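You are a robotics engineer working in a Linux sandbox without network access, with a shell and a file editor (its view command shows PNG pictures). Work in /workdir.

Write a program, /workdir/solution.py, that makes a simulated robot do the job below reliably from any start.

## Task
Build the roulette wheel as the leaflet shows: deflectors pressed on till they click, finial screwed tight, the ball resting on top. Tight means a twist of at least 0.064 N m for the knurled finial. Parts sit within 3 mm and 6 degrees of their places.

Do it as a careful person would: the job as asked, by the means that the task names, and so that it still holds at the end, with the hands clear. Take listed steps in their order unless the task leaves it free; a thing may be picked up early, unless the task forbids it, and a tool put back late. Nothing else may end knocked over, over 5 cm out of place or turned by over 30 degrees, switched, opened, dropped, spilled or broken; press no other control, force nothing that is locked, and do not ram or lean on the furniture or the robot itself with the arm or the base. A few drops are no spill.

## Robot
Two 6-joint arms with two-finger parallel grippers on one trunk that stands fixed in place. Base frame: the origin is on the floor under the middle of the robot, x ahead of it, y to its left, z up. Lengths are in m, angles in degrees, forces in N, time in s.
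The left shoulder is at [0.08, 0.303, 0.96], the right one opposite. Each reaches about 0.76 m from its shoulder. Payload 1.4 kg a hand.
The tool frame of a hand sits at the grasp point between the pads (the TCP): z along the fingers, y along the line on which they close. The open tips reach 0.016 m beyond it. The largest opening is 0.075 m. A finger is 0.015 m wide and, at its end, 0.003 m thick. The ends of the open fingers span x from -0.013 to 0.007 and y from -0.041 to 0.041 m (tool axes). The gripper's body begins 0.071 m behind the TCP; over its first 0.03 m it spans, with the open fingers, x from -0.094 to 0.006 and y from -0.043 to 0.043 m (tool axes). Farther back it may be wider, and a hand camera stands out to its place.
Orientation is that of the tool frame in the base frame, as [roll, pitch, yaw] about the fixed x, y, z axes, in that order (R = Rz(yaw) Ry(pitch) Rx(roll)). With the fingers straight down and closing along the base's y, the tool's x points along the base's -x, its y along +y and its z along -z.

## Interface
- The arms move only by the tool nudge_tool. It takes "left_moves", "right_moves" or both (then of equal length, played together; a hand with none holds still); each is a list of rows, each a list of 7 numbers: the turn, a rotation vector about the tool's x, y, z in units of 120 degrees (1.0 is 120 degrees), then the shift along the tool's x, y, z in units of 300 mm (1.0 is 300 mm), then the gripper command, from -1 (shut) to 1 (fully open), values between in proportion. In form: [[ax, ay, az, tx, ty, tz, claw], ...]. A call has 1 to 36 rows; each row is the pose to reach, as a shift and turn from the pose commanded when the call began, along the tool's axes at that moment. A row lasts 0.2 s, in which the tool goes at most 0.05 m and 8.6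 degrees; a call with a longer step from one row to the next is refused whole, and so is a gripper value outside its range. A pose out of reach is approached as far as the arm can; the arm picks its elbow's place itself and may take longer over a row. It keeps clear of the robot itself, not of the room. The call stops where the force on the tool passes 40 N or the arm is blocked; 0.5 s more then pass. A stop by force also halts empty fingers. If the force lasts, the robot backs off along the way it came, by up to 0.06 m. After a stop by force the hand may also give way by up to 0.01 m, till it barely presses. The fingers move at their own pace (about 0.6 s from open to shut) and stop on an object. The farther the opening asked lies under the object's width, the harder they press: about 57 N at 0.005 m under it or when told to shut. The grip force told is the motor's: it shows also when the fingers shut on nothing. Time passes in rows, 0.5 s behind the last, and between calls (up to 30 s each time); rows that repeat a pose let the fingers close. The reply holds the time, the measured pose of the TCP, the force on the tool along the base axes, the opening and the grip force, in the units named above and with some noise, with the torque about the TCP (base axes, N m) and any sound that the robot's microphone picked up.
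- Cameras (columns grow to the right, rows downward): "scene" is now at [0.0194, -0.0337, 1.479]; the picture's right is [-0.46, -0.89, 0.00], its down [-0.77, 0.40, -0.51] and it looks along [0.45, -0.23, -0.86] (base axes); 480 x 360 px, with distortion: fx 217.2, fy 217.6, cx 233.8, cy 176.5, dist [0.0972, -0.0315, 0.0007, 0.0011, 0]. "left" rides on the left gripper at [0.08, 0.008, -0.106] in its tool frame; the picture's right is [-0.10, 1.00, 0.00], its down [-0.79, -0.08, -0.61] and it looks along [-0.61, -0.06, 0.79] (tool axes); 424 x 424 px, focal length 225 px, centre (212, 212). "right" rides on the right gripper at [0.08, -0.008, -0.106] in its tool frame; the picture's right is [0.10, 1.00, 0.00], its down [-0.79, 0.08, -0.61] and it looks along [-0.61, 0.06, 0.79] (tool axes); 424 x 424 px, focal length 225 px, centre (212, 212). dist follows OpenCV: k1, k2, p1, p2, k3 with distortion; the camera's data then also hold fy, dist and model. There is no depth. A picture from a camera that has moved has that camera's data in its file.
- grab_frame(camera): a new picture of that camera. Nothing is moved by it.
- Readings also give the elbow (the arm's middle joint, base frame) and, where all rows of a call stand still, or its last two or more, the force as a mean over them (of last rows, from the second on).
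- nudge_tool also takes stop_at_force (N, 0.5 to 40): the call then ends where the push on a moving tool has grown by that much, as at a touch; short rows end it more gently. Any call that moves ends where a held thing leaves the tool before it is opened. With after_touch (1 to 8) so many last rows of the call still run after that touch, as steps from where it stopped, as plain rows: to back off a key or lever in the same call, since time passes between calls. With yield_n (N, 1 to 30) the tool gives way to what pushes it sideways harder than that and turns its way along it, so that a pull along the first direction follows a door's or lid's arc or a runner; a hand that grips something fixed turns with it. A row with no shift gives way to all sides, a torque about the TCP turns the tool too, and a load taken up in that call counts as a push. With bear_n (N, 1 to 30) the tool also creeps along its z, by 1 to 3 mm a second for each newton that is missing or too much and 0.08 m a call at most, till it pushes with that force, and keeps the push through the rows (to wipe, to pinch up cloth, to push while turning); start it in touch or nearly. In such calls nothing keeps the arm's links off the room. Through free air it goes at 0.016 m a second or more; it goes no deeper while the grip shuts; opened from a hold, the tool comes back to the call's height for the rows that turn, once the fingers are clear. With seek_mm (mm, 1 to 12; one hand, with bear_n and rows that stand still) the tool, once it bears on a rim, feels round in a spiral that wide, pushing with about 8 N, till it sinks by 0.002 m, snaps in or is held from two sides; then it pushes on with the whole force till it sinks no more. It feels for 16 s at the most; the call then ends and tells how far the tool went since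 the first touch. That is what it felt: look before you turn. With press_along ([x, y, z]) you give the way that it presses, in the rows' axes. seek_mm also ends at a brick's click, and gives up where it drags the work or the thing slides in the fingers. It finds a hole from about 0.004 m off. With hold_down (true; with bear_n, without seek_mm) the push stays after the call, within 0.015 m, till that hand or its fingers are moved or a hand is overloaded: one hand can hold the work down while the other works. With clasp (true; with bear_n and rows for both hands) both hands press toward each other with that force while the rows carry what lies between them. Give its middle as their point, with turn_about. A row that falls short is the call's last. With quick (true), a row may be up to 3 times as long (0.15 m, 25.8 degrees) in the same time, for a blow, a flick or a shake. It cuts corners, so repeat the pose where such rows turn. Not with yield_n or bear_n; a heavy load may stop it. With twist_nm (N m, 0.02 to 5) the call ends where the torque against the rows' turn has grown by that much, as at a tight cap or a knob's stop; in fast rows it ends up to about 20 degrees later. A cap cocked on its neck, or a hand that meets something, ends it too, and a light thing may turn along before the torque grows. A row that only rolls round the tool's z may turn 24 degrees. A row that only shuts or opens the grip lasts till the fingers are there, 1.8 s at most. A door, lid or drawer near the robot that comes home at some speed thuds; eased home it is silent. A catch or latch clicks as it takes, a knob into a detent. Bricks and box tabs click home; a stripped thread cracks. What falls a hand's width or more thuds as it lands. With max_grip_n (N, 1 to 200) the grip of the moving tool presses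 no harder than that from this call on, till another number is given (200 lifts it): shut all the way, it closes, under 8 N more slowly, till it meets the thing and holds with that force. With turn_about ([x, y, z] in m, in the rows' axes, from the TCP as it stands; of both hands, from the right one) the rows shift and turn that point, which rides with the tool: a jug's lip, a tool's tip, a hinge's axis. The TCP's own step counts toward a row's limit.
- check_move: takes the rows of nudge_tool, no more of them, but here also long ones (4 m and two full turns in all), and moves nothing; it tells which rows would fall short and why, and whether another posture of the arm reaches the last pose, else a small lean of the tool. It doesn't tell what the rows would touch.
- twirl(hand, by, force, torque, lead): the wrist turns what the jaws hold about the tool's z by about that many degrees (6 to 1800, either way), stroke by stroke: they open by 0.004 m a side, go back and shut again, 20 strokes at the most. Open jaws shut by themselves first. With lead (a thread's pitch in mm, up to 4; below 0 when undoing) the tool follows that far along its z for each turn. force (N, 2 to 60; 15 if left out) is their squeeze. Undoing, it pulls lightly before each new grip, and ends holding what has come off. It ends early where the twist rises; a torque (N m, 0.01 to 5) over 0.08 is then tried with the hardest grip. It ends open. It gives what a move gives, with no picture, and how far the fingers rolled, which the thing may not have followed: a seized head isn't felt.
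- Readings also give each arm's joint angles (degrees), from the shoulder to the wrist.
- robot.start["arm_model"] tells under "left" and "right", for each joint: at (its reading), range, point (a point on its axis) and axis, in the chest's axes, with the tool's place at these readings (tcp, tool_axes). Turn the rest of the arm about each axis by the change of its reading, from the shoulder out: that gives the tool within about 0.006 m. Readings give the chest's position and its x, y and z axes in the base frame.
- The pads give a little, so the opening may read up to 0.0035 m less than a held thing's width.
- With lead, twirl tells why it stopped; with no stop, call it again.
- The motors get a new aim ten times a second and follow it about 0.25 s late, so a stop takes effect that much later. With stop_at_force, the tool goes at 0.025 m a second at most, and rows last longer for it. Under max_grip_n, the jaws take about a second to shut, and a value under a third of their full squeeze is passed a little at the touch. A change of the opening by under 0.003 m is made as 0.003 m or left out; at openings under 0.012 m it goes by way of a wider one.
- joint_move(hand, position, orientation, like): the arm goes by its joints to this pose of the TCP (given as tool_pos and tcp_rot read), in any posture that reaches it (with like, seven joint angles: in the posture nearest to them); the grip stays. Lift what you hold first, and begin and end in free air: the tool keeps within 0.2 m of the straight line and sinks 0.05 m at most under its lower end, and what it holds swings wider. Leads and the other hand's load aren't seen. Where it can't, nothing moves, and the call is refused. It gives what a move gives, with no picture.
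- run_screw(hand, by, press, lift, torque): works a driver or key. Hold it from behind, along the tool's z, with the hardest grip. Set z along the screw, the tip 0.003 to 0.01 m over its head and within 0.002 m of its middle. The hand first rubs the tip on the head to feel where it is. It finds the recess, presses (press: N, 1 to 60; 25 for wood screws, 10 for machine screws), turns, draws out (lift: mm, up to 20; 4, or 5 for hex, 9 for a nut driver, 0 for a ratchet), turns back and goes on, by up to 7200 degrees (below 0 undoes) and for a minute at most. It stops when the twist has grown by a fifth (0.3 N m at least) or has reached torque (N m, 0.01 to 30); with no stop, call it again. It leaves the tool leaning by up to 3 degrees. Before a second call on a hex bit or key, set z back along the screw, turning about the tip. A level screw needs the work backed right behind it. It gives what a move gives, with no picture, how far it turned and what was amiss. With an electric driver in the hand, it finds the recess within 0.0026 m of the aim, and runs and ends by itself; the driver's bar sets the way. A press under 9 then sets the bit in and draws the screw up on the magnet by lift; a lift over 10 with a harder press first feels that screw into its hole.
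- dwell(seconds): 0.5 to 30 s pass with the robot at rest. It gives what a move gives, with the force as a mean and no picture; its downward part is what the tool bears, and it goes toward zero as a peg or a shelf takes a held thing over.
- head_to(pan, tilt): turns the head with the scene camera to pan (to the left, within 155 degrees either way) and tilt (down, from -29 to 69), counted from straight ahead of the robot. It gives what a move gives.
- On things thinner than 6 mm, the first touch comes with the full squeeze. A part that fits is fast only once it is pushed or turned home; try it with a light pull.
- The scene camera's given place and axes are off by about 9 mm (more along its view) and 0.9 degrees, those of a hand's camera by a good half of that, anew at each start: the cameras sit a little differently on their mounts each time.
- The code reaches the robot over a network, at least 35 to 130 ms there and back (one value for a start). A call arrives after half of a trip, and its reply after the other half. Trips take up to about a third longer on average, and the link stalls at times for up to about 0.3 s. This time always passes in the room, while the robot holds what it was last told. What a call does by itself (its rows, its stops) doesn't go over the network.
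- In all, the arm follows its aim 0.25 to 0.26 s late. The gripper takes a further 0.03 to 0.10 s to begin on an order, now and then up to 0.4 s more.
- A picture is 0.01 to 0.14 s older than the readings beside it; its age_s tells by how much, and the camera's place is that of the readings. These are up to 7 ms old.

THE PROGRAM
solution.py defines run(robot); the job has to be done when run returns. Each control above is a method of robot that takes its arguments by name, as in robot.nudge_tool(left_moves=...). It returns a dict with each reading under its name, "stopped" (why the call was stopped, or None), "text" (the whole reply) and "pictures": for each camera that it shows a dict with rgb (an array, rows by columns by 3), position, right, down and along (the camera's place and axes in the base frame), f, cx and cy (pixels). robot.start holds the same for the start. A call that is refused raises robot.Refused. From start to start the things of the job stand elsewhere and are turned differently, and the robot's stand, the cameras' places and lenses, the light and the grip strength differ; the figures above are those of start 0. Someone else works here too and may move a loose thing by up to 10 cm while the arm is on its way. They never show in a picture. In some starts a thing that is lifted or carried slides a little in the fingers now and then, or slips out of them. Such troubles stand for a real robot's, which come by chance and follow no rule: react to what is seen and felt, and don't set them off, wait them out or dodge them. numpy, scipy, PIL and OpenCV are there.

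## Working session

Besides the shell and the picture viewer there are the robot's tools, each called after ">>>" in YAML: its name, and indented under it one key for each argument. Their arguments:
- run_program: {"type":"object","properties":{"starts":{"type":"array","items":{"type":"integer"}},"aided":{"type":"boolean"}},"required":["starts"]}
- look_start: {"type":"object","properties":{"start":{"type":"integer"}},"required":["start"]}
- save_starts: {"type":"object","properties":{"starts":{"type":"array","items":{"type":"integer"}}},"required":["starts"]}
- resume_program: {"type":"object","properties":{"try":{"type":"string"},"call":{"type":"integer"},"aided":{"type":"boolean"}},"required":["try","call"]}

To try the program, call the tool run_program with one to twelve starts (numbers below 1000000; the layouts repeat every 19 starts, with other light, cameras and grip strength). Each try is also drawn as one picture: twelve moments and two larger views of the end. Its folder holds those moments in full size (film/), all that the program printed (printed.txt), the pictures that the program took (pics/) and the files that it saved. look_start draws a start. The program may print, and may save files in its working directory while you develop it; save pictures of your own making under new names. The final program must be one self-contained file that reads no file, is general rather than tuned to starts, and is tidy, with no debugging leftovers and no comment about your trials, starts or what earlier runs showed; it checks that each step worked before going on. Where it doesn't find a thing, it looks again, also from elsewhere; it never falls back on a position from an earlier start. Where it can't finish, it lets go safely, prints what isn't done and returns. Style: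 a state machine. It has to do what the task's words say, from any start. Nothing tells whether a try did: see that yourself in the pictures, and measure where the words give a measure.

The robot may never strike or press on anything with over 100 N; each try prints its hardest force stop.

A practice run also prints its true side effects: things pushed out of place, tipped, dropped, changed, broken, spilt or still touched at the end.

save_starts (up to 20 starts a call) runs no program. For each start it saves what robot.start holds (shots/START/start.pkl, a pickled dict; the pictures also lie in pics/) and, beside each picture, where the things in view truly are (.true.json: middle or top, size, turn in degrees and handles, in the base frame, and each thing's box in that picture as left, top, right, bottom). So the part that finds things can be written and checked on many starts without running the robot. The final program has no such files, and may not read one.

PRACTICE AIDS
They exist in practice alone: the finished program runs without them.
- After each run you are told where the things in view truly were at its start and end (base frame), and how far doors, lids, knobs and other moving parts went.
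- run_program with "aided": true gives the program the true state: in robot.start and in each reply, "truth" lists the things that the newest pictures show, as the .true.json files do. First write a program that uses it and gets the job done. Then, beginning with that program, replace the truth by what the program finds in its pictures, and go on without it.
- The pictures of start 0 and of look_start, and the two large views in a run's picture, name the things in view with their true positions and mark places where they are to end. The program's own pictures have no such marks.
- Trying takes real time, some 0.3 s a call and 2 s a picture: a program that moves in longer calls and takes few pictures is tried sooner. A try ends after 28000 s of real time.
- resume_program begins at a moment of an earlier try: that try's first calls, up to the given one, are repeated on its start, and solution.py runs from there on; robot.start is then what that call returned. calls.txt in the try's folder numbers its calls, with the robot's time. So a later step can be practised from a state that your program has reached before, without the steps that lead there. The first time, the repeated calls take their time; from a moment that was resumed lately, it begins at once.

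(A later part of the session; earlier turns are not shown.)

```bash
cd /workdir && cat src/c_models.py src/f_bench.py
```

```text
# ----------------------------------------------------------------- the kit, the leaflet, the hand

QUARTERS = np.arange(4) * math.pi / 2
PEG_RADIUS, PEG_BASE, SHOULDER, SPINDLE_TOP = 104 * MM, 50.4 * MM, 113 * MM, 124 * MM

DISH = Lathe((0, 0), (120, 0), (136, 15), (139, 40), (139, 60), (132, 65), (124.2, 62, 1),
             (122, 53), (87.5, 43.8, -1), (87.5, 8), (0, 8), sides=False)
SPINDLE = Lathe((0, 8), (5, 8), (5, 112), (3, 114), (3, 124), (0, 124), sides=False)
PEGS = [(Lathe((0, -1), (5.55, -1), (5.55, 0, 0), (0, 0)), pose(PEG_RADIUS * level(a) + PEG_BASE * UP))
        for a in QUARTERS]
BOWL = Shape(DISH, SPINDLE, *PEGS)
BARE_BOWL, PEGS_ALONE = Shape(DISH), Shape(*PEGS)
LEAFLET = Shape(Block(box((-210, 210), (-96.5, 96.5), (0,)) + box((-210, 210), (56.5,), (265,)), 0.02))
PLATE = Shape(Block(grid([-1, 1], [-1, 1], [0.97, 1]) * PLATE_CORNER / MM, 0.02))

SPACER = Shape(Lathe((5.1, 0), (11.1, 0, 0), (11.2, 11.8, 0), (5.1, 11.4, -1)))
BEARING = Shape(Lathe((5, 0), (15.2, 0), (15.2, 10, 0), (11.9, 10, 0), (7.4, 10, 0), (4.9, 9.4, 0)))
WHEEL = Shape(Lathe((5, 0), (85, 0, 0), (85, 10, 0), (48.5, 10, 0), (12.2, 10), (12.2, 34, 0), (5, 34, 0)))
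CONE = Shape(Lathe((12.3, 0), (49, 0), (49, 2, 0), (18.3, 16, 0), (17.3, 28, 0), (12.3, 28, 0)))
TURRET = Shape(Lathe((5.2, 0), (18, 0, 0), (18, 2, 0), (10.7, 7.4, 0), (10.7, 21), (14.2, 23.5), (14.2, 25, 0),
                     (5.2, 25, 0)))
CROSS = Shape(
    Lathe((5.4, 0), (11, 0, 0), (11, 11, 0), (5.4, 11, 0)),
    *[(Lathe((0, 10), (2.5, 10), (2.5, 37), (0, 37)), pose(5.5 * MM * UP, swing_onto(UP, level(a))))
      for a in QUARTERS + math.pi / 4],
    *[(Ball(5), pose(40 * MM * level(a) + 5.5 * MM * UP)) for a in QUARTERS + math.pi / 4])
COLLAR = Shape(Lathe((5.3, 0), (9.9, 0, 0), (10, 6.9, 0), (5.3, 6.7, 0)))
FINIAL = Shape(Lathe((3, 0, 0), (8.8, 0, 0), (13.05, 2.4, 0), (13.05, 18.3, 0), (9, 24, 0), (5.6, 24, 0), (0, 18),
                     (0, 14), (3, 14)))
BALL = Shape((Ball(8.1, 1), at_mm(0, 0, 8)))
STAND = Shape(Lathe((0, 0), (16, 0), (16, 4, 0), (7.3, 4, 0), (7.3, 12, 0), (0, 9)))


def diamond(length, flank, width, height):
    return box((-length, length), (0,), (height,)) + box((-flank, flank), (-width, width), (height,))


DEFLECTOR = Shape(Block(diamond(12.7, 4.1, 6.2, 0) + diamond(12.7, 4.1, 6.2, 7) + diamond(9.3, 2.9, 4.4, 10.3)))

# The hand, in the tool's frame; a finger's y counts from its pad.
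FULL_OPENING, TIP = 0.075, 0.016
FINGER = Block([(6.4, 0, 16), (6.4, 3, 16), (-7.2, 0, 16), (-7.2, 3, 16), (6, 7.5, -11), (6, 23, -48),
                (9.4, 22, -56), (6, 0, -56), (-62, 0, -48), (-62, 20, -52)])
FINGER_LINES = np.array([[(5.8, 3.2, 13.4), (5.8, 6.8, -6.8)], [(5.8, 8.7, -13.8), (5.85, 21.25, -44.0)],
                         [(6.6, 22.45, -49.1), (9.0, 21.3, -54.2)], [(3.0, -0.4, 14.25), (-4.5, -0.2, 14.4)],
                         [(-9.6, -0.05, 11.75), (-40.3, 1.5, -23.4)]]) * MM
PALM_LINE = np.array([(4.4, -19, -75), (4.6, 34, -75)]) * MM
PALM = Block(box((-94, 6), (-46, 46), (-58, -101)), 8 * MM)
MOTOR = Block(box((-74, -14), (-30, 30), (-101, -200)), 15 * MM)
CAMERA = Block(box((103.5,), (-10, 10), (-124, -136)) + box((92,), (-24, 24), (-110, -140))
               + box((70,), (-28, 28), (-100, -140)), 8 * MM)
CAMERA_BAR = Block(box((-14, 80), (-12, 12), (-110, -122)), 10 * MM)


def sides(points, opening):
    """Points of one finger, for both fingers."""
    return [(points + [0, opening / 2, 0]) * [1, sign, 1] for sign in (1, -1)]


def hand_points(opening):
    return np.vstack(sides(FINGER.points, opening) + [b.points for b in (PALM, MOTOR, CAMERA, CAMERA_BAR)]
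                     + [grid(np.arange(-80, 0, 14), np.arange(-35, 36, 14), [-68]) * MM])


@dataclass(eq=False)
class Thing:
    """A shape at a place: on the table, or relative to the arm or thing that carries it."""
    shape: Shape
    place: np.ndarray = None
    carrier: object = None
    name: str = 'bowl'

    @property
    def pose(self):
        return self.carrier.pose @ self.place if self.carrier else self.place

    @property
    def centre(self):
        return apply(self.pose, self.shape.centre[None])[0]

    def local(self, points):
        T = self.pose
        return (points - pos(T)) @ axes(T)

    def hides(self, points, eye):
        return self.shape.hides(self.local(points), self.local(eye))

    def hand_over(self, carrier):
        T = self.pose
        self.carrier, self.place = carrier, inv(carrier.pose) @ T if carrier else T


def clearance(points, things, enough=0.03):
    """The least distance from the things for each set of points, told up to `enough`."""
    least = np.full(points.shape[:-1], float(enough))
    for thing in things:
        near = norm(points - thing.centre) < thing.shape.reach + enough
        if near.any():
            least[near] = np.minimum(least[near], thing.shape.distance(thing.local(points[near])))
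    return least.min(-1)


def orange(image):
    """From 0 to 1: how much a colour is that of light wood."""
    r, g, b = np.moveaxis(image, -1, 0)
    return np.clip(np.minimum((g - b) / 0.15, (r - g) / 0.12) / (r + 25), 0, 1) * np.clip(r / 70, 0, 1)


def brass(image):
    r, g, b = np.moveaxis(image, -1, 0)
    return np.clip(np.minimum(g - b - 0.8 * (r - g), 2 * (r - g) + g - b) / (r + 15) / 0.22 - 0.25, 0, 1)


def red(image):
    r, g, b = np.moveaxis(image, -1, 0)
    return np.clip(np.minimum((r - 2 * g + np.minimum(g, b)) / 0.25, (r - b) / 0.15 - 1.3 * (r + 25)) / (r + 25), 0, 1)


def green(image):
    r, g, b = np.moveaxis(image, -1, 0)
    return np.clip((g - np.maximum(r, b)) / (g + 25) / 0.15 - 0.3, 0, 1)


def white(image):
    return np.log(image.min(-1) + 10) / 1.2


def jagged(image):
    """Bare metal has no colour of its own, but it shows corners and glints."""
    light = cv2.GaussianBlur(np.log(image.mean(-1) + 30), (0, 0), 0.8)
    corners = np.sqrt(np.maximum(cv2.cornerMinEigenVal(light, 5), 0))
    glint = cv2.dilate(light, np.ones((9, 9))) - cv2.medianBlur(np.uint8(40 * light), 41) / 40
    return np.clip((corners - 2 * np.median(corners)) / 0.04, 0, 1) * np.clip(glint / 0.12 - 0.4, 0, 1)


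@dataclass(eq=False)
class Kind:
    """A kind of part: how it looks, how it is held and where it goes.  Lengths are given in mm."""
    name: str
    shape: Shape
    paint: object          # its colour,
    ring: tuple            # and the radius and height of a circle on it that shows this colour
    least: float           # the score from which a fit counts
    width: float           # between the fingers
    lows: tuple            # how far above its base the fingertips may be
    seat: float            # the height of its base in the bowl
    gate: float = 124      # the top of what it goes over
    copies: int = 36       # in how many turns it looks alike
    yaws: tuple = (0,)     # the ways to grip it within one such turn, in degrees
    leans: tuple = ()      # how else than flat it may lie, in degrees
    floors: tuple = (0,)   # how high above the table it may rest

    def __post_init__(self):
        self.ring, self.width, self.lows, self.seat, self.gate, self.floors = (
            np.multiply(length, MM) for length in (self.ring, self.width, self.lows, self.seat, self.gate, self.floors))
        self.period = 2 * math.pi / self.copies
        self.radius, self.height = norm(self.shape.points[:, :2]).max(), self.shape.points[:, 2].max()
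        pitches = [*range(-35, 63, 4)] + [-90, -70, -50, 75, 90, 105, 120] * (90 in self.leans)
        self.yaw, self.pitch, low = (grid(self.yaws, pitches, self.lows) * [DEG, DEG, 1]).T
        self.sideways = abs(self.pitch - 13 * DEG) > 50 * DEG    # only for a part that lies on its side
        R, edge = hand_axes(self.yaw, self.pitch), 3 * MM * np.clip(self.pitch / (20 * DEG), -1, 1) * ~self.sideways
        rise = np.where(self.sideways, self.height / 2, low + (6.8 * MM - abs(edge)) * abs(np.sin(self.pitch)))
        tips = np.outer(rise, UP) - edge[:, None] * R[..., 0] + 6 * MM * self.sideways[:, None] * R[..., 2]
        self.pinch = low - self.lows[0]
        self.drop = max(0.0, 0.046 - self.seat - self.lows[0])    # any deeper, the spindle would meet the palm
        self.angles = wrap(np.linspace(0, 2 * math.pi, self.copies if self.copies > 1 else 36, endpoint=False))
        self.turns = upright((0, 0, 0), self.angles)
        self.grasps = self.turns[:, None] @ pose(tips - TIP * R[..., 2], R)

    def rests(self, place, flat):
        """The poses in which it may lie at a place on the table: flat, or else leaning."""
        yaws = np.arange(0, self.period - DEG, 12 * DEG) if self.copies > 1 else [0]
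        leaning = np.multiply(self.leans, DEG), np.arange(12) * 30 * DEG
        lean, yaw, floor = grid(*(([0], yaws) if flat else leaning), self.floors).T
        R = rot(np.outer(yaw, UP)) @ rot(np.outer(lean, [0, 1, 0]))
        T = pose(place - R @ self.shape.centre, R)
        return raised(T, TABLE + floor - apply(T, self.shape.points)[..., 2].min(-1))


# The plainest come first: what is found is masked in the search for the rest.
KINDS = {kind.name: kind for kind in (
    Kind('wheel', WHEEL, red, (62, 10), 0.38, 24.4, (16, 27), 30, copies=1),
    Kind('cone', CONE, orange, (30, 10), 0.65, 35, (18,), 40, gate=64, leans=(9,)),
    Kind('turret', TURRET, brass, (9, 13), 0.4, 28, (14,), 68, leans=(9, 24, 90)),
    Kind('finial', FINIAL, brass, (7, 12), 0.4, 26.2, (5,), 113, leans=(24, 90)),
    Kind('bearing', BEARING, red, (10, 10), 0.55, 30, (2.5,), 20),
    Kind('collar', COLLAR, red, (7.5, 7), 0.65, 20, (2,), 104),
    Kind('ball', BALL, white, (3, 16), 1.15, 16, (4.5,), 134.8, gate=134.8, floors=(10, 0)),
    Kind('spacer', SPACER, white, (8, 12), 0.8, 22, (2.5,), 8, leans=(90,)),
    Kind('cross', CROSS, jagged, (9, 10), 0.3, 22.2, (2.5,), 93, copies=4),
    Kind('deflector', DEFLECTOR, jagged, (5, 7), 0.24, 12.4, (2,), 50.2, gate=56.2, copies=2, yaws=(0, 36, -36)))}


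class Part(Thing):
    def __init__(self, kind):
        super().__init__(kind.shape)
        self.kind, self.name = kind, kind.name
        self.grasp = self.gripped = None
        self.inspected, self.tried = False, []    # looked at closely where it lies; the closing lines tried there

    @property
    def askew(self):
        return tilt_of(self.pose) > 4 * DEG and self.name != 'ball'


# ------------------------------------------------------------------------- the bench and its motions

class Bench:
    """What is known of the table, and the moves and looks that do not touch anything."""
    PARKED = np.array([55, -20, 100, 80, 0, 0]) * DEG
    HINT = 0.65    # From this share of a kind's least score, a fit is worth another look.

    def __init__(self, robot):
        self.robot = robot
        self.calibration = Calibration()
        self.arms = [Arm(robot, side, self.calibration) for side in ('right', 'left')]
        self.bowl, self.leaflet, self.stand = Thing(BOWL), Thing(LEAFLET, name='leaflet'), Thing(STAND, name='stand')
        self.parts = [Part(kind) for kind in KINDS.values() for _ in range(4 if kind.name == 'deflector' else 1)]
        self.leads, self.suspects, self.mistaken, self.bad_spots = [], [], {}, []
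        self.ground, self.border = [], None
        self.working = None
        self.calibrated = set()
        self.bowl_found = False
        self.random = np.random.default_rng(0)

    def things(self, *without):
        """All that stands on the table."""
        return [thing for thing in [self.bowl, self.leaflet, self.stand] + self.parts
                if thing.place is not None and thing not in without and thing.carrier not in self.arms]

    def loose(self, *without):
        return [part for part in self.parts if part in self.things(*without) and not part.carrier]

    # ---- moving through the air

    def parking(self, arm):
        return self.PARKED * [arm.sign, 1, 1, 1, 1, 1]

    def use(self, arm):
        """One arm works at a time; the other waits out of the way."""
        if self.working not in (None, arm):
            self.travel(self.working, self.calibration.hand(self.working, self.parking(self.working)))
        self.working = arm

    def detours(self, arm, T):
        """Postures above a pose and nearer to the shoulder, with what each costs."""
        up, back = grid([0, 0.03, 0.07, 0.12, 0.18], [0, 0.03, 0.08, 0.16]).T
        inward = -level(heading(pos(T) - arm.chain.base))
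        q = arm.joints_for(pose(pos(T) + np.outer(up, UP) + np.outer(back, inward), axes(T)))
        usable = arm.chain.slack(q) > min(2 * DEG, arm.chain.slack(q[0]) - 1e-6)
        strain = np.maximum(arm.chain.strain(q) - arm.chain.strain(q[0]), 0)
        return q[usable], (up + 1.3 * back + 0.2 * strain)[usable]

    def travel(self, arm, goal, margin=0.022, pace=1.0):
        """Takes the hand to a true pose, over and round whatever is in the way."""
        self.use(arm)
        things = self.things()

        def room(q):
            return arm.clearance(self.calibration.hand(arm, q), things, floor=0.025)

        def is_free(a, b, least):
            count = 3 + int(abs(b - a).max() / (2.5 * DEG))
            return np.all(room(np.linspace(a, b, count)) > least)

        (exits, exit_costs), (entries, entry_costs) = self.detours(arm, arm.pose), self.detours(arm, goal)
        first, last = exits[0], entries[0]
        if arm.chain.slack(last) < 0:
            raise Trouble('a pose is out of reach')
        near_start, near_goal = (min(margin, room(q) - 2 * MM) for q in (first, last))
        short = norm(pos(goal) - pos(arm.pose)) < 0.08
        if is_free(first, last, min(near_start, near_goal) if short else margin):
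            return arm.swing(last, pace=pace)
        exit_room, entry_room = room(exits), room(entries)
        for k in np.argsort(np.add.outer(exit_costs, entry_costs), axis=None):
            i, j = divmod(k, len(entries))
            if (min(exit_room[i], entry_room[j]) > margin and is_free(first, exits[i], near_start)
                    and is_free(entries[j], last, near_goal) and is_free(exits[i], entries[j], margin)):
                for q in [exits[i]] * bool(i) + [entries[j]] * bool(j):
                    arm.swing(q, pace)
                return arm.swing(last, pace)
        raise Trouble('no free way for the hand')

    # ---- looking

    def viewpoints(self, arm, target, distance, yaw=None, pitch=0.0, aim=18 * DEG):
        """Hand poses from which the camera sees the target below the fingers, the best first."""
        radial = heading(target - arm.chain.base)
        turn, tip, farther = grid(steps(120, 10) * DEG, np.arange(0, 61, 6) * DEG, [1, 1.2, 1.5, 2]).T
        R = hand_axes(radial + turn, tip)
        ray = np.array([-math.sin(aim), 0, math.cos(aim)])
        T = pose(target - np.einsum('nij,nj->ni', R, pos(arm.mount) + np.outer(distance * farther, ray)), R)
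        q = arm.joints_for(T)
        order = np.argsort(abs(wrap(radial + turn - (radial if yaw is None else yaw))) + 2 * abs(tip - pitch)
                           + 3 * farther + arm.chain.strain(q))
        screens = [Thing(BARE_BOWL, self.bowl.pose), Thing(PLATE, np.eye(4)), self.leaflet]
        for k in order[(arm.chain.slack(q[order]) > 6 * DEG) & (q[order, 2] > 38 * DEG)]:
            eye = pos(T[k] @ arm.mount)
            if (not any(screen.hides(target[None], eye)[0] for screen in screens)
                    and arm.clearance(T[k], self.things(), floor=0.025) > 0.022):
                yield T[k]

    def look_at(self, arm, target, distance, **wishes):
        for T in self.viewpoints(arm, target, distance, **wishes):
            self.travel(arm, T)
            return arm.view()
        raise Trouble('no place to look from')

    def arm_for(self, place):
        """The arm that is best put to look at a place, ready to do so."""
        arm = min(self.arms, key=lambda arm: arm.distance(place) - 0.1 * (arm is self.working)
                  - 0.1 * (arm in self.calibrated) + 0.3 * (arm.distance(place) > 0.68))
        self.calibrate(arm)
        return arm

    def accept(self, view, thing, found, least):
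        """Takes a fit into the calibration, if it is good and no great surprise."""
        step = gap(found.pose, thing.pose)
        surprise = step @ np.linalg.solve(self.calibration.doubt(view, thing), step)
        trace('see', thing.name, found.score, found.count, surprise, step / spread(MM, DEG))
        if found.score < least or found.count < 15 or surprise > 30:
            return False
        self.calibration.learn(view, thing, found)
        return True

    def see_bowl(self, view):
        doubt, prior = self.calibration.doubt(view, self.bowl), self.bowl.pose
        others = [part for part in self.parts if part.carrier]
        start = search(view, BARE_BOWL, prior, doubt, others).pose
        play = min(3 / math.sqrt(np.linalg.inv(doubt)[5, 5]), math.pi / 4)
        if play > 2.5 * DEG:
            turns = steps(play, 0.25 * DEG)
            pegs = view.outline(PEGS_ALONE, start, whole=True)
            scores = view.score(pegs, start @ upright((0, 0, 0), turns), 1) - 0.1 * (turns / play) ** 2
            start = start @ upright((0, 0, 0), turns[scores.argmax()])
        return self.accept(view, self.bowl, fit([(view, BOWL)], start, prior, doubt, (2, 1.5), others), 0.6)

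    def see(self, view, thing, slack=0.0):
        """Tells whether a view shows a thing at about its place, and learns from that."""
        if self.bowl in (thing, thing.carrier):
            return self.see_bowl(view)
        found = search(view, thing.shape, thing.pose, self.calibration.doubt(view, thing), self.things(thing))
        if thing not in self.parts:
            return self.accept(view, thing, found, 0.7)
        seen = self.accept(view, thing, judged(view, thing.kind, found), thing.kind.least - slack)
        if seen and thing.name == 'wheel':
            thing.place = thing.place @ upright((0, 0, 0), wheel_turn(view, thing.pose))
        return seen

    def check_bowl(self, view):
        """The bowl must show at its place, unless the wheel in the hand hides most of it."""
        held = [view.arm.held] if view.arm.held else []
        if not self.see_bowl(view) and len(view.outline(BOWL, self.bowl.pose, held)) > 80:
            self.bowl_found = False
            raise Trouble('the bowl is not where it was')

    def close_view(self, arm, part, turn=0.0):
        return self.look_at(arm, part.centre, 0.17 + part.kind.radius, yaw=heading(part.centre - arm.chain.base) + turn)

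    def see_held(self, view):
        """Finds how the part lies between the fingers."""
        part, turn = view.arm.held, np.kron(np.eye(2), axes(view.hand))
        prior = view.hand @ part.gripped
        play = turn @ variances(np.array([1.5, 0.4, 1.0]) * MM, np.array([0.4, 0.5, 1.5]) * DEG) @ turn.T
        found = search(view, part.shape, prior, play + misreading(view.eye, part))
        doubt = play + misreading(view.eye, part, 5)
        part.place = inv(view.hand) @ moved(prior, play @ np.linalg.solve(doubt, gap(found.pose, prior)))
        if part.name == 'wheel':
            turn = upright((0, 0, 0), wheel_turn(view, view.hand @ part.place))
            part.place, part.gripped = part.place @ turn, part.gripped @ turn
        trace('held', found.score, found.count, gap(part.place, part.gripped) / spread(MM, DEG))
        return found.score

    # ---- finding the bowl

    def park(self):
        """Takes both arms up and aside, before anything is known of the table."""
        for arm in self.arms:
            arm.glide(raised(arm.read, max(1.04 - arm.read[2, 3], 0.001)))
            arm.swing(self.parking(arm))

    def head_look(self, pan, tilt):
        self.robot.head_to(pan=float(pan), tilt=float(tilt))
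        return head_view(self.robot.grab_frame(camera='scene')['pictures']['scene'])

    def spot_bowl(self):
        """The bowl and the leaflet, as the head's camera sees them."""
        self.use(None)
        first = self.robot.start['head pan, tilt'][0]
        for turn in (0, -30, 30, -60, 60):
            view = self.head_look(first + turn, 50)
            place, score = spot_bowl(view)
            if score > 0.5:
                if self.calibrated:
                    return place, self.leaflet.pose
                leaflet, contrast = spot_leaflet(view, place)
                if contrast > 0.25:
                    return place, leaflet
        raise Trouble('the bowl and the leaflet were not found')

    def find_bowl(self):
        """Finds the bowl from afar, then exactly.  At first, its side that faces the leaflet is the back."""
        place, leaflet = self.spot_bowl()
        if not self.calibrated:
            self.calibration.put(self.leaflet, leaflet, standing(0.015, 3 * DEG))
        front = self.bowl if self.calibrated else self.leaflet
        self.calibration.put(self.bowl, upright([*place[:2], TABLE], heading(front.pose[:, 0])),
                             standing(0.015, 12 * DEG))
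        if self.calibrated:
            arm = min(self.calibrated, key=lambda arm: arm.distance(place))
            if not self.see_bowl(self.look_at(arm, place + 0.05 * UP, 0.27, pitch=10 * DEG)):
                raise Trouble('the bowl is not where it seemed to be')
        else:
            self.arm_for(place)
            self.leaflet.place = moved(leaflet, [*(pos(self.bowl.pose) - place)[:2], 0, 0, 0, 0])
        self.bowl_found = True

    def calibrate(self, arm):
        """Finds the camera's place on the hand and the arm's errors, from looks into the bowl."""
        if arm in self.calibrated:
            return
        self.use(arm)
        centre = pos(self.bowl.pose) + 0.05 * UP
        radial, views = heading(centre - arm.chain.base), []
        for turn, pitch, distance in ((0, 10, 0.27), (-50, 10, 0.24), (50, 10, 0.24), (0, 30, 0.23)):
            goal = next(self.viewpoints(arm, centre, distance, radial + turn * DEG, pitch * DEG), None)
            if goal is not None:
                self.travel(arm, goal)
                views.append(arm.picture())
        saved, (arm.mount, score) = self.calibration.save(), fit_mount(arm.first_mount, views)
        if score < 0.4 or not all(self.see_bowl(view.without_hand()) for view in views):
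            self.calibration.restore(saved)
            self.bowl_found = False
            raise Trouble(f'the {arm.side} camera did not see the bowl where it was')
        self.calibrated.add(arm)

    # ---- finding the parts

    def masked(self, view, *without):
        """The view with all known things left out, after learning from them."""
        for thing in self.things(*without):
            if not thing.carrier and view.share_in_sight(thing) > 0.3:
                self.see(view, thing)
        for thing in self.things(*without):
            self.mask(view, thing)
        return view

    def mask(self, view, thing):
        view.cover_shape(thing.shape, thing.pose, 3 if isinstance(thing, Part) else 5)
        if thing.name == 'ball':
            view.cover_shape(STAND, raised(thing.pose, -0.01))

    def scan(self, centre, radius, within):
        """Masked views that between them show the table round a place, from within some distance."""
        cells = grid(centre[0] + steps(radius, 0.02), centre[1] + steps(radius, 0.02), [TABLE + 5 * MM])
        cells = cells[(norm(cells - centre) < radius) & (cells[:, 0] > 0.18) & (self.leaflet.local(cells)[:, 1] < -0.03)
                      & (np.minimum(*[arm.distance(cells) for arm in self.arms]) < 0.77)
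                      & (clearance(cells[:, None], self.things()) > 0.015)]
        views, unaimed = [], norm(cells - centre) < 0.47
        while len(views) < 8 / within and unaimed.any():
            gain = (norm(cells[unaimed, None] - cells) < 0.1) @ (1.3 - norm(cells - centre) / radius)
            if views and gain.max() < 4:
                break
            target = cells[unaimed][gain.argmax()]
            unaimed &= norm(cells - target) > 0.06
            arm = self.arm_for(target)
            yaw = heading(target - arm.chain.base) + self.random.uniform(-40, 40) * DEG * (self.border is not None)
            goals = self.viewpoints(arm, target, min(0.26, 0.7 * within), yaw)
            goal = next((T for T in goals if T[2, 3] > TABLE + 0.07), None)
            if goal is not None:
                self.travel(arm, goal)
                view = self.masked(arm.view())
                shown = view.shows(view.project(cells[:, None] + 0.01 * level(QUARTERS))).all(1)
                unseen = ~(view.takes_in(cells, within) & shown)
                cells, unaimed, views = cells[unseen], unaimed[unseen], views + [view]
                trace('scan', arm.side, target, len(cells))
        return views

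    def look_for(self, kind, views):
        """Looks for the lost parts of a kind in the views, and in the close ones that are added on the way."""
        lost = [part for part in self.parts if part.kind is kind and part.place is None]
        tried, searched = list(self.mistaken.get(kind, [])), 0
        while lost and searched < len(views) < 50:
            sightings = [(view, view.spot(kind, place)) for view in views[searched:]
                         for place in likely_places(view.without_hand(), kind, 8 if kind.paint is jagged else 3)]
            searched = len(views)
            for view, found in sorted(sightings, key=lambda sighting: -sighting[1].score):
                view.recall()
                T = view.hand @ found.pose
                if (lost and found.score > self.HINT * kind.least and all(norm(pos(T) - at) > 0.012 for at in tried)
                        and view.shows(view.project(apply(T, kind.shape.centre[None])))[0]):
                    tried.append(pos(T))
                    if self.confirm(lost[-1], T, view, views):
                        lost.pop()

    def look_for_parts(self, centre, radius, within):
        """Looks for the parts whose places are unknown, round a place."""
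        views = self.scan(centre, radius, within)
        for kind in KINDS.values():
            self.look_for(kind, views)
        self.ground += [apply(thing.pose, thing.shape.points)[:, :2] for thing in self.things()]
        self.border = ConvexHull(np.vstack(self.ground)).equations

    def sighted(self, view, part, T):
        """Starts afresh with a part that a view seems to show at this pose."""
        self.put(part, T, 0.03)
        found = fit([(view, part.shape)], T, part.pose, self.calibration.doubt(view, part), (1.5, 1.5))
        self.accept(view, part, found, 0)

    def confirm(self, part, T, first, views):
        """Takes a part to be where the first view seems to show it, if two more or a close one agree."""
        self.put(part, T, 0.03)
        saved = self.calibration.save()
        self.sighted(first, part, T)
        others = [view for view in views if view is not first and view.share_in_sight(part) > 0.6]
        votes = [self.see(view, part) for view in sorted(others, key=lambda view: norm(view.eye - part.centre))[:3]]
        trace('try', part.name, part.centre, tilt_of(part.pose) / DEG, votes)
        confirmed = votes.count(True) > 1 and not part.askew
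        try:
            for turn in () if confirmed else (0, 50 * DEG):
                view = self.masked(self.close_view(first.arm, part, turn), part)
                found = view.spot(part.kind, part.centre * [1, 1, 0] + TABLE * UP)
                trace('close', found.score)
                if found.score > part.kind.least:
                    self.sighted(view, part, view.hand @ found.pose)
                confirmed = found.score > part.kind.least or self.see(view, part)
                if confirmed:
                    views.append(view)
                if confirmed or found.score < self.HINT * part.kind.least:
                    break
        except Trouble as trouble:
            print(f'No close look at a possible {part.name}: {trouble}')
        if not confirmed:
            self.calibration.restore(saved)
            part.place = None
            return False
        trace('found', part.name, part.centre, tilt_of(part.pose) / DEG)
        for view in views:
            view.recall()
            self.mask(view, part)
        return True

    def put(self, part, T, shift):
        """Notes that a part lies on the table at about this pose; flat, unless it plainly leans."""
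        part.inspected, part.tried = False, []
        turn = 12 * DEG if 1 < part.kind.copies < 36 else 0.1 * DEG
        if tilt_of(T) > 4 * DEG:
            return self.calibration.put(part, T, variances([shift, shift, 3 * MM, 4 * DEG, 4 * DEG, 4 * DEG]))
        floors = TABLE + part.kind.floors
        self.calibration.put(part, upright([*pos(T)[:2], floors[abs(floors - T[2, 3]).argmin()]], heading(T[:, 0])),
                             standing(shift, turn, np.ptp(floors) / 2))
```

```bash
cd /workdir && cat src/h_handling.py src/z_machine.py
```

```text
# ------------------------------------------------------------------------------------- handling

@dataclass
class Carry:
    """Which arm takes which part by which grasp, and the pose in which the part is to end."""
    cost: float
    part: Part = None
    arm: Arm = None
    grasp: tuple = None
    goal: np.ndarray = None
    seat: np.ndarray = None    # With a seat, the goal is in the bowl's frame; without, on the table.
    fast: bool = False         # A deflector has clicked, or a finial has taken the twist.


class Handler(Bench):
    """Plans how to carry parts, picks them up and sets them down.

    Costs of grasps are tables like a kind's grasps: a row for each turn in which the part is
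    shaped alike.  A part that is taken by one grasp can be left by any other in the same column.
    """
    GAP, RAIL, RELAY_COST = 6 * MM, 0.045, 0.7

    def outside(self, points):
        """How far points lie outside the part of the table that the things stood on."""
        return (points[..., :2] @ self.border[:, :2].T + self.border[:, 2]).max(-1)

    def room(self, hands, opening, things):
        """The hand's clearance at these poses; away from the things, the table may have a rail."""
        points = apply(hands, hand_points(opening))
        body = points[:, 2 * len(FINGER.points):]
        height = body[..., 2] - TABLE
        low = height < self.RAIL
        height[low] = np.minimum(height[low], 0.03 - self.outside(body[low]))
        return np.min([clearance(points, things, 0.012), height.min(-1) - 5 * MM,
                       10 * (points[..., 2].min(-1) - TABLE)], 0)

    def grasp_costs(self, arm, part, T, lift=0.05, gap=GAP, columns=True, without=()):
        """What each grasp costs for the part at a pose and up to `lift` above; infinite if it fails."""
        hands, opening = T @ part.kind.grasps, part.kind.width + 2 * gap
        pitch, slope = np.arctan2(-hands[..., 2, 0], -hands[..., 2, 2]), abs(hands[..., 2, 1])
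        usable = columns & (abs(pitch - 12 * DEG) < 52 * DEG) & (slope < 0.5)
        usable[usable] = arm.chain.slack(arm.chain.inverse(hands[usable])) > -8 * DEG
        costs = np.full(usable.shape, np.inf)
        if usable.any():
            hands, pitch, slope = hands[usable], pitch[usable], slope[usable]
            q = arm.joints_for(np.array([hands, raised(hands, lift)]))
            slack = arm.chain.slack(q).min(0)
            room = np.where(slack > 3 * DEG, 1.0, 0.0)
            for height in (0, 0.02):
                free = room > 0
                room[free] = np.minimum(room[free], self.room(raised(hands[free], height), opening,
                                                              self.things(part, *without)))
            posture = 0.1 * abs(q[0, :, 5]) + np.maximum(25 * DEG - slack, 0) + 0.3 * arm.chain.strain(q).max(0)
            tips = apply(hands, np.array([[0, opening / 2, TIP], [0, -opening / 2, TIP]]))
            risk = 100 * np.maximum(6 * MM - room, 0) + 30 * np.maximum(self.outside(tips).max(-1), 0)
            costs[usable] = np.where(room > 0, abs(pitch) + np.maximum(-pitch, 0) + slope + posture + risk, np.inf)
        return costs + abs(part.kind.yaw) * (part.name == 'deflector') + 20 * part.kind.pinch

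    def lying_on(self, part):
        """The loose parts that cover some of this one."""
        points = apply(part.pose, part.shape.points)
        return [other for other in self.loose(part)
                if other.askew and other.centre[2] > part.centre[2] and other.hides(points, part.centre + UP).any()]

    def take_costs(self, arm, part, without=()):
        costs = np.full(part.kind.grasps.shape[:2], np.inf)
        if part.carrier is arm:
            costs[part.grasp] = 0
        elif part.carrier not in self.arms and set(self.lying_on(part)) <= set(without):
            costs = self.grasp_costs(arm, part, part.pose, without=without)
            for line in part.tried:
                costs += 2 * ((part.pose @ part.kind.grasps)[..., :3, 1] @ line) ** 6
        return costs

    def seat_costs(self, arm, part, seat):
        kind = part.kind
        costs = 2 * self.grasp_costs(arm, part, self.bowl.pose @ raised(seat, kind.drop),
                                     SPINDLE_TOP + 0.025 - kind.seat - kind.drop, 4 * MM)
        costs += 6 * np.maximum(kind.pitch - 30 * DEG, 0)
        if part.name == 'deflector':
            behind_spindle = abs(wrap(heading(pos(seat @ kind.grasps @ arm.mount)) - heading(pos(seat)))) > 155 * DEG
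            costs += 2 * (behind_spindle & (kind.pitch > 20 * DEG))
        if part.name == 'finial':
            stroke = np.isfinite(costs).sum(0)
            costs += np.where(stroke > 6, 25 / np.maximum(stroke, 1), np.inf)
        return costs

    def turn_costs(self, part, seat):
        """What it costs to take a part in one of its turns and to leave it in another.

        The wheel may go on wrongly turned; it is then turned right on the spindle, stroke by stroke.
        """
        turn = part.kind.angles - part.kind.angles[:, None]
        miss = abs(wrap(turn, part.kind.period))
        costs = np.where(miss > DEG, 1 + 0.1 * miss, 0)
        if part.carrier is not self.bowl:
            return costs
        now = heading((inv(seat) @ part.place)[:, 0])
        in_one_stroke = abs(wrap(turn - now)) < (100 * DEG if part.name == 'wheel' else DEG)
        return np.where(in_one_stroke & (miss < max(abs(now) - 20 * DEG, DEG)), costs + miss, np.inf)

    def plan_fitting(self, part, seat, takes, gives):
        """The best way to carry a part straight to its seat."""
        carries = []
        for arm in self.arms:
            totals = takes[arm][:, None] + gives[arm] + self.turn_costs(part, seat)[..., None]
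            i, j, column = np.unravel_index(totals.argmin(), totals.shape)
            carries.append(Carry(totals.min(), part, arm, (i, column), seat @ part.kind.turns[j - i], seat))
        return min(carries, key=lambda carry: carry.cost)

    def free_spots(self, part, away):
        """Poses on the table with room round them, at least so far away from the part, in no order."""
        centre = pos(self.bowl.pose)
        spots = self.random.permutation(grid(centre[0] + steps(0.6, 0.015), centre[1] + steps(0.6, 0.015), [TABLE]))
        spots = spots[(self.outside(spots) < 0.01 - part.kind.radius) & (norm(spots - part.centre) > away)]
        missed = [place for other in self.parts if other.place is None for place in self.mistaken.get(other.kind, [])]
        for bad in self.bad_spots + missed:
            spots = spots[norm(spots - bad) > 0.05 + part.kind.radius]
        discs = spots[:, None] + 5 * MM * UP + (part.kind.radius + 8 * MM) * np.vstack(
            [size * level(np.arange(16) * math.pi / 8) for size in (0, 0.35, 0.7, 1)])
        spots = spots[(clearance(discs, self.things(part)) > 0.012)
                      & (clearance(spots[:, None] + 0.02 * UP, [self.leaflet], 0.08) > 0.07)]
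        return upright(spots, self.random.uniform(0, 2 * math.pi, len(spots)))

    def plan_relay(self, part, takes, gives=None, rest=np.eye(4)):
        """The best way to set a part down elsewhere, flat or as `rest` tells, and to go on from there."""
        def onward(T):
            if gives is None:
                return norm(pos(T) - pos(part.pose))
            costs = [(self.grasp_costs(arm, part, T, columns=worthwhile(gives[arm])).min(0) + gives[arm].min(0)).min()
                     for arm in self.arms]
            return min(*costs, 20 + 10 * norm(pos(T) - pos(self.bowl.pose)))

        def worthwhile(costs):
            return costs.min(0) < costs.min() + 0.8

        best, tried = Carry(np.inf), 0
        away = max(0.04 + part.kind.radius * (gives is None), (2 * part.kind.radius + 0.01) * part.askew)
        for T in self.free_spots(part, away)[:250] @ rest:
            for arm in self.arms:
                puts = self.grasp_costs(arm, part, T, columns=worthwhile(takes[arm]))
                totals = takes[arm].min(0) + puts.min(0) + self.RELAY_COST + 0.5 * (arm not in self.calibrated)
                column = totals.argmin()
                if totals[column] < best.cost:
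                    i, j = takes[arm][:, column].argmin(), puts[:, column].argmin()
                    carry = Carry(totals[column] + onward(T), part, arm, (i, column), T @ part.kind.turns[j - i])
                    best, tried = min(best, carry, key=lambda carry: carry.cost), tried + 1
            if tried > (25 if best.cost < 20 else 60):
                break
        return best

    def plan(self, parts, seats):
        """The best next carry that brings one of the parts to one of the seats, or nearer to it."""
        takes = {part: {arm: self.take_costs(arm, part) for arm in self.arms} for part in parts}
        gives = [{arm: self.seat_costs(arm, parts[0], seat) for arm in self.arms} for seat in seats]
        direct = [self.plan_fitting(part, seat, takes[part], give) for part in parts for seat, give in zip(seats, gives)
                  if not part.askew or part.carrier is self.bowl]
        best = min([Carry(np.inf)] + direct, key=lambda carry: carry.cost)

        def least(costs):
            return min(table.min() for table in costs.values())

        part, give = min(parts, key=lambda part: least(takes[part])), min(gives, key=least, default=None)
        if not np.isfinite(least(takes[part])) or part.carrier is self.bowl or (part.name == 'ball' and best.part):
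            return best
        if give is None or best.cost > least(takes[part]) + least(give) + 2 * self.RELAY_COST:
            best = min(best, self.plan_relay(part, takes[part], give), key=lambda carry: carry.cost)
        return best if best.part else self.plan_turn(part, takes[part])

    def plan_turn(self, part, takes):
        """Lays a part that is on its side so that it can be stood up from there."""
        kind = part.kind
        if not kind.sideways.any() or (tilt_of(part.pose) < 60 * DEG and not part.carrier):
            return Carry(np.inf)
        standing_up = np.where(kind.sideways | (kind.pitch > 55 * DEG), np.inf, np.zeros(kind.grasps.shape[:2]))
        lying = pose([-kind.height / 2, 0, kind.radius], rot([0, math.pi / 2, 0]))
        return self.plan_relay(part, takes, dict.fromkeys(self.arms, standing_up), lying)

    def in_the_way(self, parts):
        """A loose part without which one of these could be gripped."""
        for part in parts:
            loose = sorted(self.loose(part), key=lambda other: norm(other.centre - part.centre) - other.kind.radius)
            for without in [[other] for other in loose[:4]] + [loose[:2], loose[:4]]:
                if any(np.isfinite(self.take_costs(arm, part, without)).any() for arm in self.arms):
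                    yield without[0]

    # ---- doing

    def inspect(self, part):
        """Looks closely at a part and at what stands round it; tells whether it is there."""
        arm = self.arm_for(part.centre)
        for turn in (0, 50, -50):
            view = self.close_view(arm, part, turn * DEG)
            if view.share_in_sight(self.bowl) > 0.4:
                self.check_bowl(view)
            if self.see(view, part) and (part.name != 'wheel' or green_pocket(view, part.pose) is not None):
                self.suspects += [other for other in self.loose(part) if view.share_in_sight(other) > 0.8
                                  and not self.see(view, other) and not other.inspected
                                  and norm(other.centre - part.centre) < 0.08 + other.kind.radius]
                return True
        return False

    def pick(self, carry):
        """Grips the part and lifts it, unless it is on its spindle already."""
        arm, part, kind = carry.arm, carry.part, carry.part.kind
        grasp, above = kind.grasps[carry.grasp], kind.height - kind.lows[0] + 8 * MM
        part.inspected = False
        part.tried.append((part.pose @ grasp)[:3, 1])
        self.calibrate(arm)
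        self.travel(arm, raised(part.pose @ grasp, above + 0.03))
        arm.set_opening(kind.width + 2 * self.GAP + 3 * MM)
        for height in (above, 4 * MM, 0):
            if not self.see(arm.view(), part, 0.1) and height > 4 * MM:
                self.suspects.append(part)
                raise Trouble(f'the {part.name} does not show under the hand')
            arm.settle(raised(part.pose @ grasp, height), within=0.8 * MM + height / 5)
            trace('settled', gap(arm.pose, raised(part.pose @ grasp, height)) / spread(MM, DEG))
        self.see(arm.view(), part, 0.1)
        arm.set_opening(0, max_grip_n=200)
        step = gap(inv(arm.pose) @ part.pose, inv(grasp))
        trace('gripped', arm.opening / MM, arm.reply[arm.side + '_gripper_force'], step / spread(MM, DEG))
        if abs(arm.opening + MM - kind.width) > 4 * MM:
            arm.set_opening(max(arm.opening, kind.width) + 2 * self.GAP)
            self.suspects.append(part)
            raise Trouble(f'the fingers did not close on the {part.name}')
        if part.askew:
            self.leads.append(pos(part.pose))
        if part.name == 'ball' and self.stand.place is None:
            self.calibration.put(self.stand, upright([*pos(part.pose)[:2], TABLE]), standing(2 * MM, DEG))
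        threaded = part.carrier is self.bowl
        part.carrier, part.grasp, arm.held = arm, carry.grasp, part
        part.place = part.gripped = moved(inv(grasp), step * [1, 0, 1, 0, 1, 0])
        if not threaded:
            arm.rise(0.04)
            self.check_grip(arm)

    def check_grip(self, arm):
        if arm.held and arm.opening < arm.held.kind.width - 6 * MM:
            part, arm.held = arm.held, None
            self.lose(part)
            raise Trouble(f'the {part.name} slipped out of the fingers')

    def lose(self, part):
        self.leads.append(pos(part.pose) * [1, 1, 0] + TABLE * UP)
        part.carrier = part.place = None

    def release(self, arm, gap):
        part, arm.held = arm.held, None
        arm.set_opening(arm.opening + 2 * gap)
        part.hand_over(self.bowl)

    def set_down(self, carry):
        arm, part = carry.arm, carry.part
        self.see_held(arm.view())
        T = carry.goal @ inv(part.place)
        self.travel(arm, raised(T, 0.04))
        self.check_grip(arm)
        self.bad_spots.append(pos(carry.goal))
        arm.settle(raised(T, 0.012), within=2 * MM)
        for depth in (3 * MM, 8 * MM, 13 * MM):
            arm.line(raised(T, -depth), touching=True)
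            trace('down', gap(arm.pose, T) / spread(MM, DEG), arm.force)
            if arm.pose[2, 3] > T[2, 3] - depth + 3 * MM:
                break
        if arm.pose[2, 3] > T[2, 3] + 7 * MM:
            raise Trouble(f'the {part.name} did not get down to the table')
        self.bad_spots.pop()
        arm.rise(0, touching=True)
        self.release(arm, self.GAP)
        self.put(part, pose([*pos(part.pose)[:2], carry.goal[2, 3]], axes(carry.goal)), 3 * MM)
        arm.rise(part.kind.height + 0.02)


# ---------------------------------------------------------------------------- the state machine

State = Enum('State', 'START FIND_BOWL SURVEY CHOOSE SEARCH INSPECT PICK SET_DOWN FIT VERIFY RECOVER FINISH END')


class Builder(Fitter):
    """Each state is the method of its name, and gives the next state."""
    ORDER = 'spacer', 'bearing', 'wheel', 'cone', 'turret', 'cross', 'collar', 'finial', 'ball'
    MOST_TROUBLES, MOST_CARRIES = 8, 12

    def __init__(self, robot):
        super().__init__(robot)
        pegs = [('deflector', PEG_RADIUS * level(angle)) for angle in QUARTERS]
        self.todo = [(KINDS[name], pose(place + KINDS[name].seat * UP))
                     for name, place in pegs + [(name, 0) for name in self.ORDER]]
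        self.fitted = []
        self.carry = None
        self.troubles = self.carries = self.searches = 0

    def run(self):
        state = State.START
        while state is not State.END:
            trace('STATE', state.name, len(self.todo), self.arms[0].reply['clock'])
            try:
                state = getattr(self, 'on_' + state.name.lower())()
            except (Trouble, self.robot.Refused) as trouble:
                print(f'{state.name}: {trouble}')
                self.troubles += 1
                state = State.END if state is State.FINISH else State.RECOVER
        print('Not done: ' + ', '.join(kind.name for kind, _ in self.todo) if self.todo else 'The wheel is built.')

    def on_start(self):
        self.park()
        return State.FIND_BOWL

    def on_find_bowl(self):
        self.find_bowl()
        return State.CHOOSE

    def on_survey(self):
        """Looks over the table; at once again and more closely, unless what is missing may lie under something."""
        first = self.border is None
        self.look_for_parts(pos(self.bowl.pose), 0.56, 0.46 if first else 0.33)
        missing = sum(part.place is None for part in self.parts)
        return State.SURVEY if first and missing > sum(part.askew for part in self.loose()) else State.CHOOSE

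    def seats(self, kind):
        return [seat for other, seat in self.todo if other is kind]

    def options(self, kind):
        """Carries in their order of rank: to lay flat what leans, for the next step, to clear its way."""
        for arm in self.arms:
            if arm.held:
                if arm.held.kind is kind and self.bowl_found and self.troubles < (6 if kind.name == 'ball' else 2):
                    yield self.plan([arm.held], self.seats(kind))
                yield self.plan([arm.held], [])
                raise Trouble(f'no place for the {arm.held.name}')
        for part in self.loose():
            if part in self.suspects:
                yield Carry(np.inf, part)
        for part in self.loose():
            if part.askew:
                yield self.plan([part], self.seats(part.kind))
        wanted = [part for part in self.parts if part.kind is kind and part in self.things(*self.fitted)]
        if wanted:
            yield self.plan(wanted, self.seats(kind))
        for part in wanted:
            if not part.inspected:
                yield Carry(np.inf, part)
        for other in self.in_the_way(wanted):
            yield self.plan([other], [])

    def on_choose(self):
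        if not self.todo or self.carries > self.MOST_CARRIES:
            return State.FINISH
        holding = any(arm.held for arm in self.arms)
        if not self.bowl_found and not (holding and self.troubles > 1):
            return State.FIND_BOWL
        if self.border is None:
            return State.SURVEY
        if self.carry and self.carry.part.carrier is self.bowl and not self.carry.part.inspected:
            return State.VERIFY
        if self.leads and not holding:
            return State.SEARCH
        self.carry = carry = next((carry for carry in self.options(self.todo[0][0]) if carry.part), None)
        if carry is None:
            return State.SEARCH
        trace('carry', carry.part.name, carry.cost, carry.arm and carry.arm.side, carry.arm and (carry.part.kind.pitch[carry.grasp[1]] / DEG), 'seat' if carry.seat is not None else 'table', None if carry.goal is None else pos(carry.goal))
        if carry.part.carrier in self.arms:
            return State.SET_DOWN if carry.seat is None else State.FIT
        return State.PICK if carry.part.inspected else State.INSPECT

    def on_search(self):
        """Looks for missing parts where they may have got to, or else everywhere."""
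        if self.leads:
            place = self.leads.pop()
            if any(part.place is None for part in self.parts):
                self.look_for_parts(place, 0.15, 0.36)
            return State.CHOOSE
        self.searches += 1
        if self.searches > 1:
            self.mistaken.clear()
        return State.SURVEY if self.searches < 4 else State.FINISH

    def on_inspect(self):
        part = self.carry.part
        self.suspects = [other for other in self.suspects if other is not part]
        part.inspected = len(part.tried) < 4 and self.inspect(part)
        if not part.inspected:
            print(f'The {part.name} is not where it seemed to be.')
            self.mistaken.setdefault(part.kind, []).append(pos(part.pose))
            self.lose(part)
        return State.CHOOSE

    def on_pick(self):
        self.carries += 1
        self.pick(self.carry)
        return State.SET_DOWN if self.carry.seat is None else State.FIT

    def on_set_down(self):
        self.set_down(self.carry)
        return State.CHOOSE

    def on_fit(self):
        way = {'deflector': self.press_on, 'finial': self.screw_on, 'ball': self.lay_on}
        way.get(self.carry.part.name, self.slide_on)(self.carry)
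        return State.VERIFY

    def on_verify(self):
        if not self.is_home(self.carry):
            raise Trouble(f'the {self.carry.part.name} is not at its seat')
        self.fitted.append(self.carry.part)
        self.todo = [step for step in self.todo if step[1] is not self.carry.seat]
        self.troubles = self.carries = self.searches = 0
        return State.CHOOSE

    def on_recover(self):
        if self.troubles > self.MOST_TROUBLES:
            return State.FINISH
        if self.working:
            self.check_grip(self.working)
            self.working.rise(max(TABLE + SPINDLE_TOP + 0.05 - self.working.pose[2, 3], 0))
        return State.CHOOSE

    def on_finish(self):
        for arm in self.arms:
            carry = arm.held and self.plan([arm.held], [])
            if carry and carry.part:
                self.set_down(carry)
        self.use(None)
        return State.END


def run(robot):
    Builder(robot).run()
```

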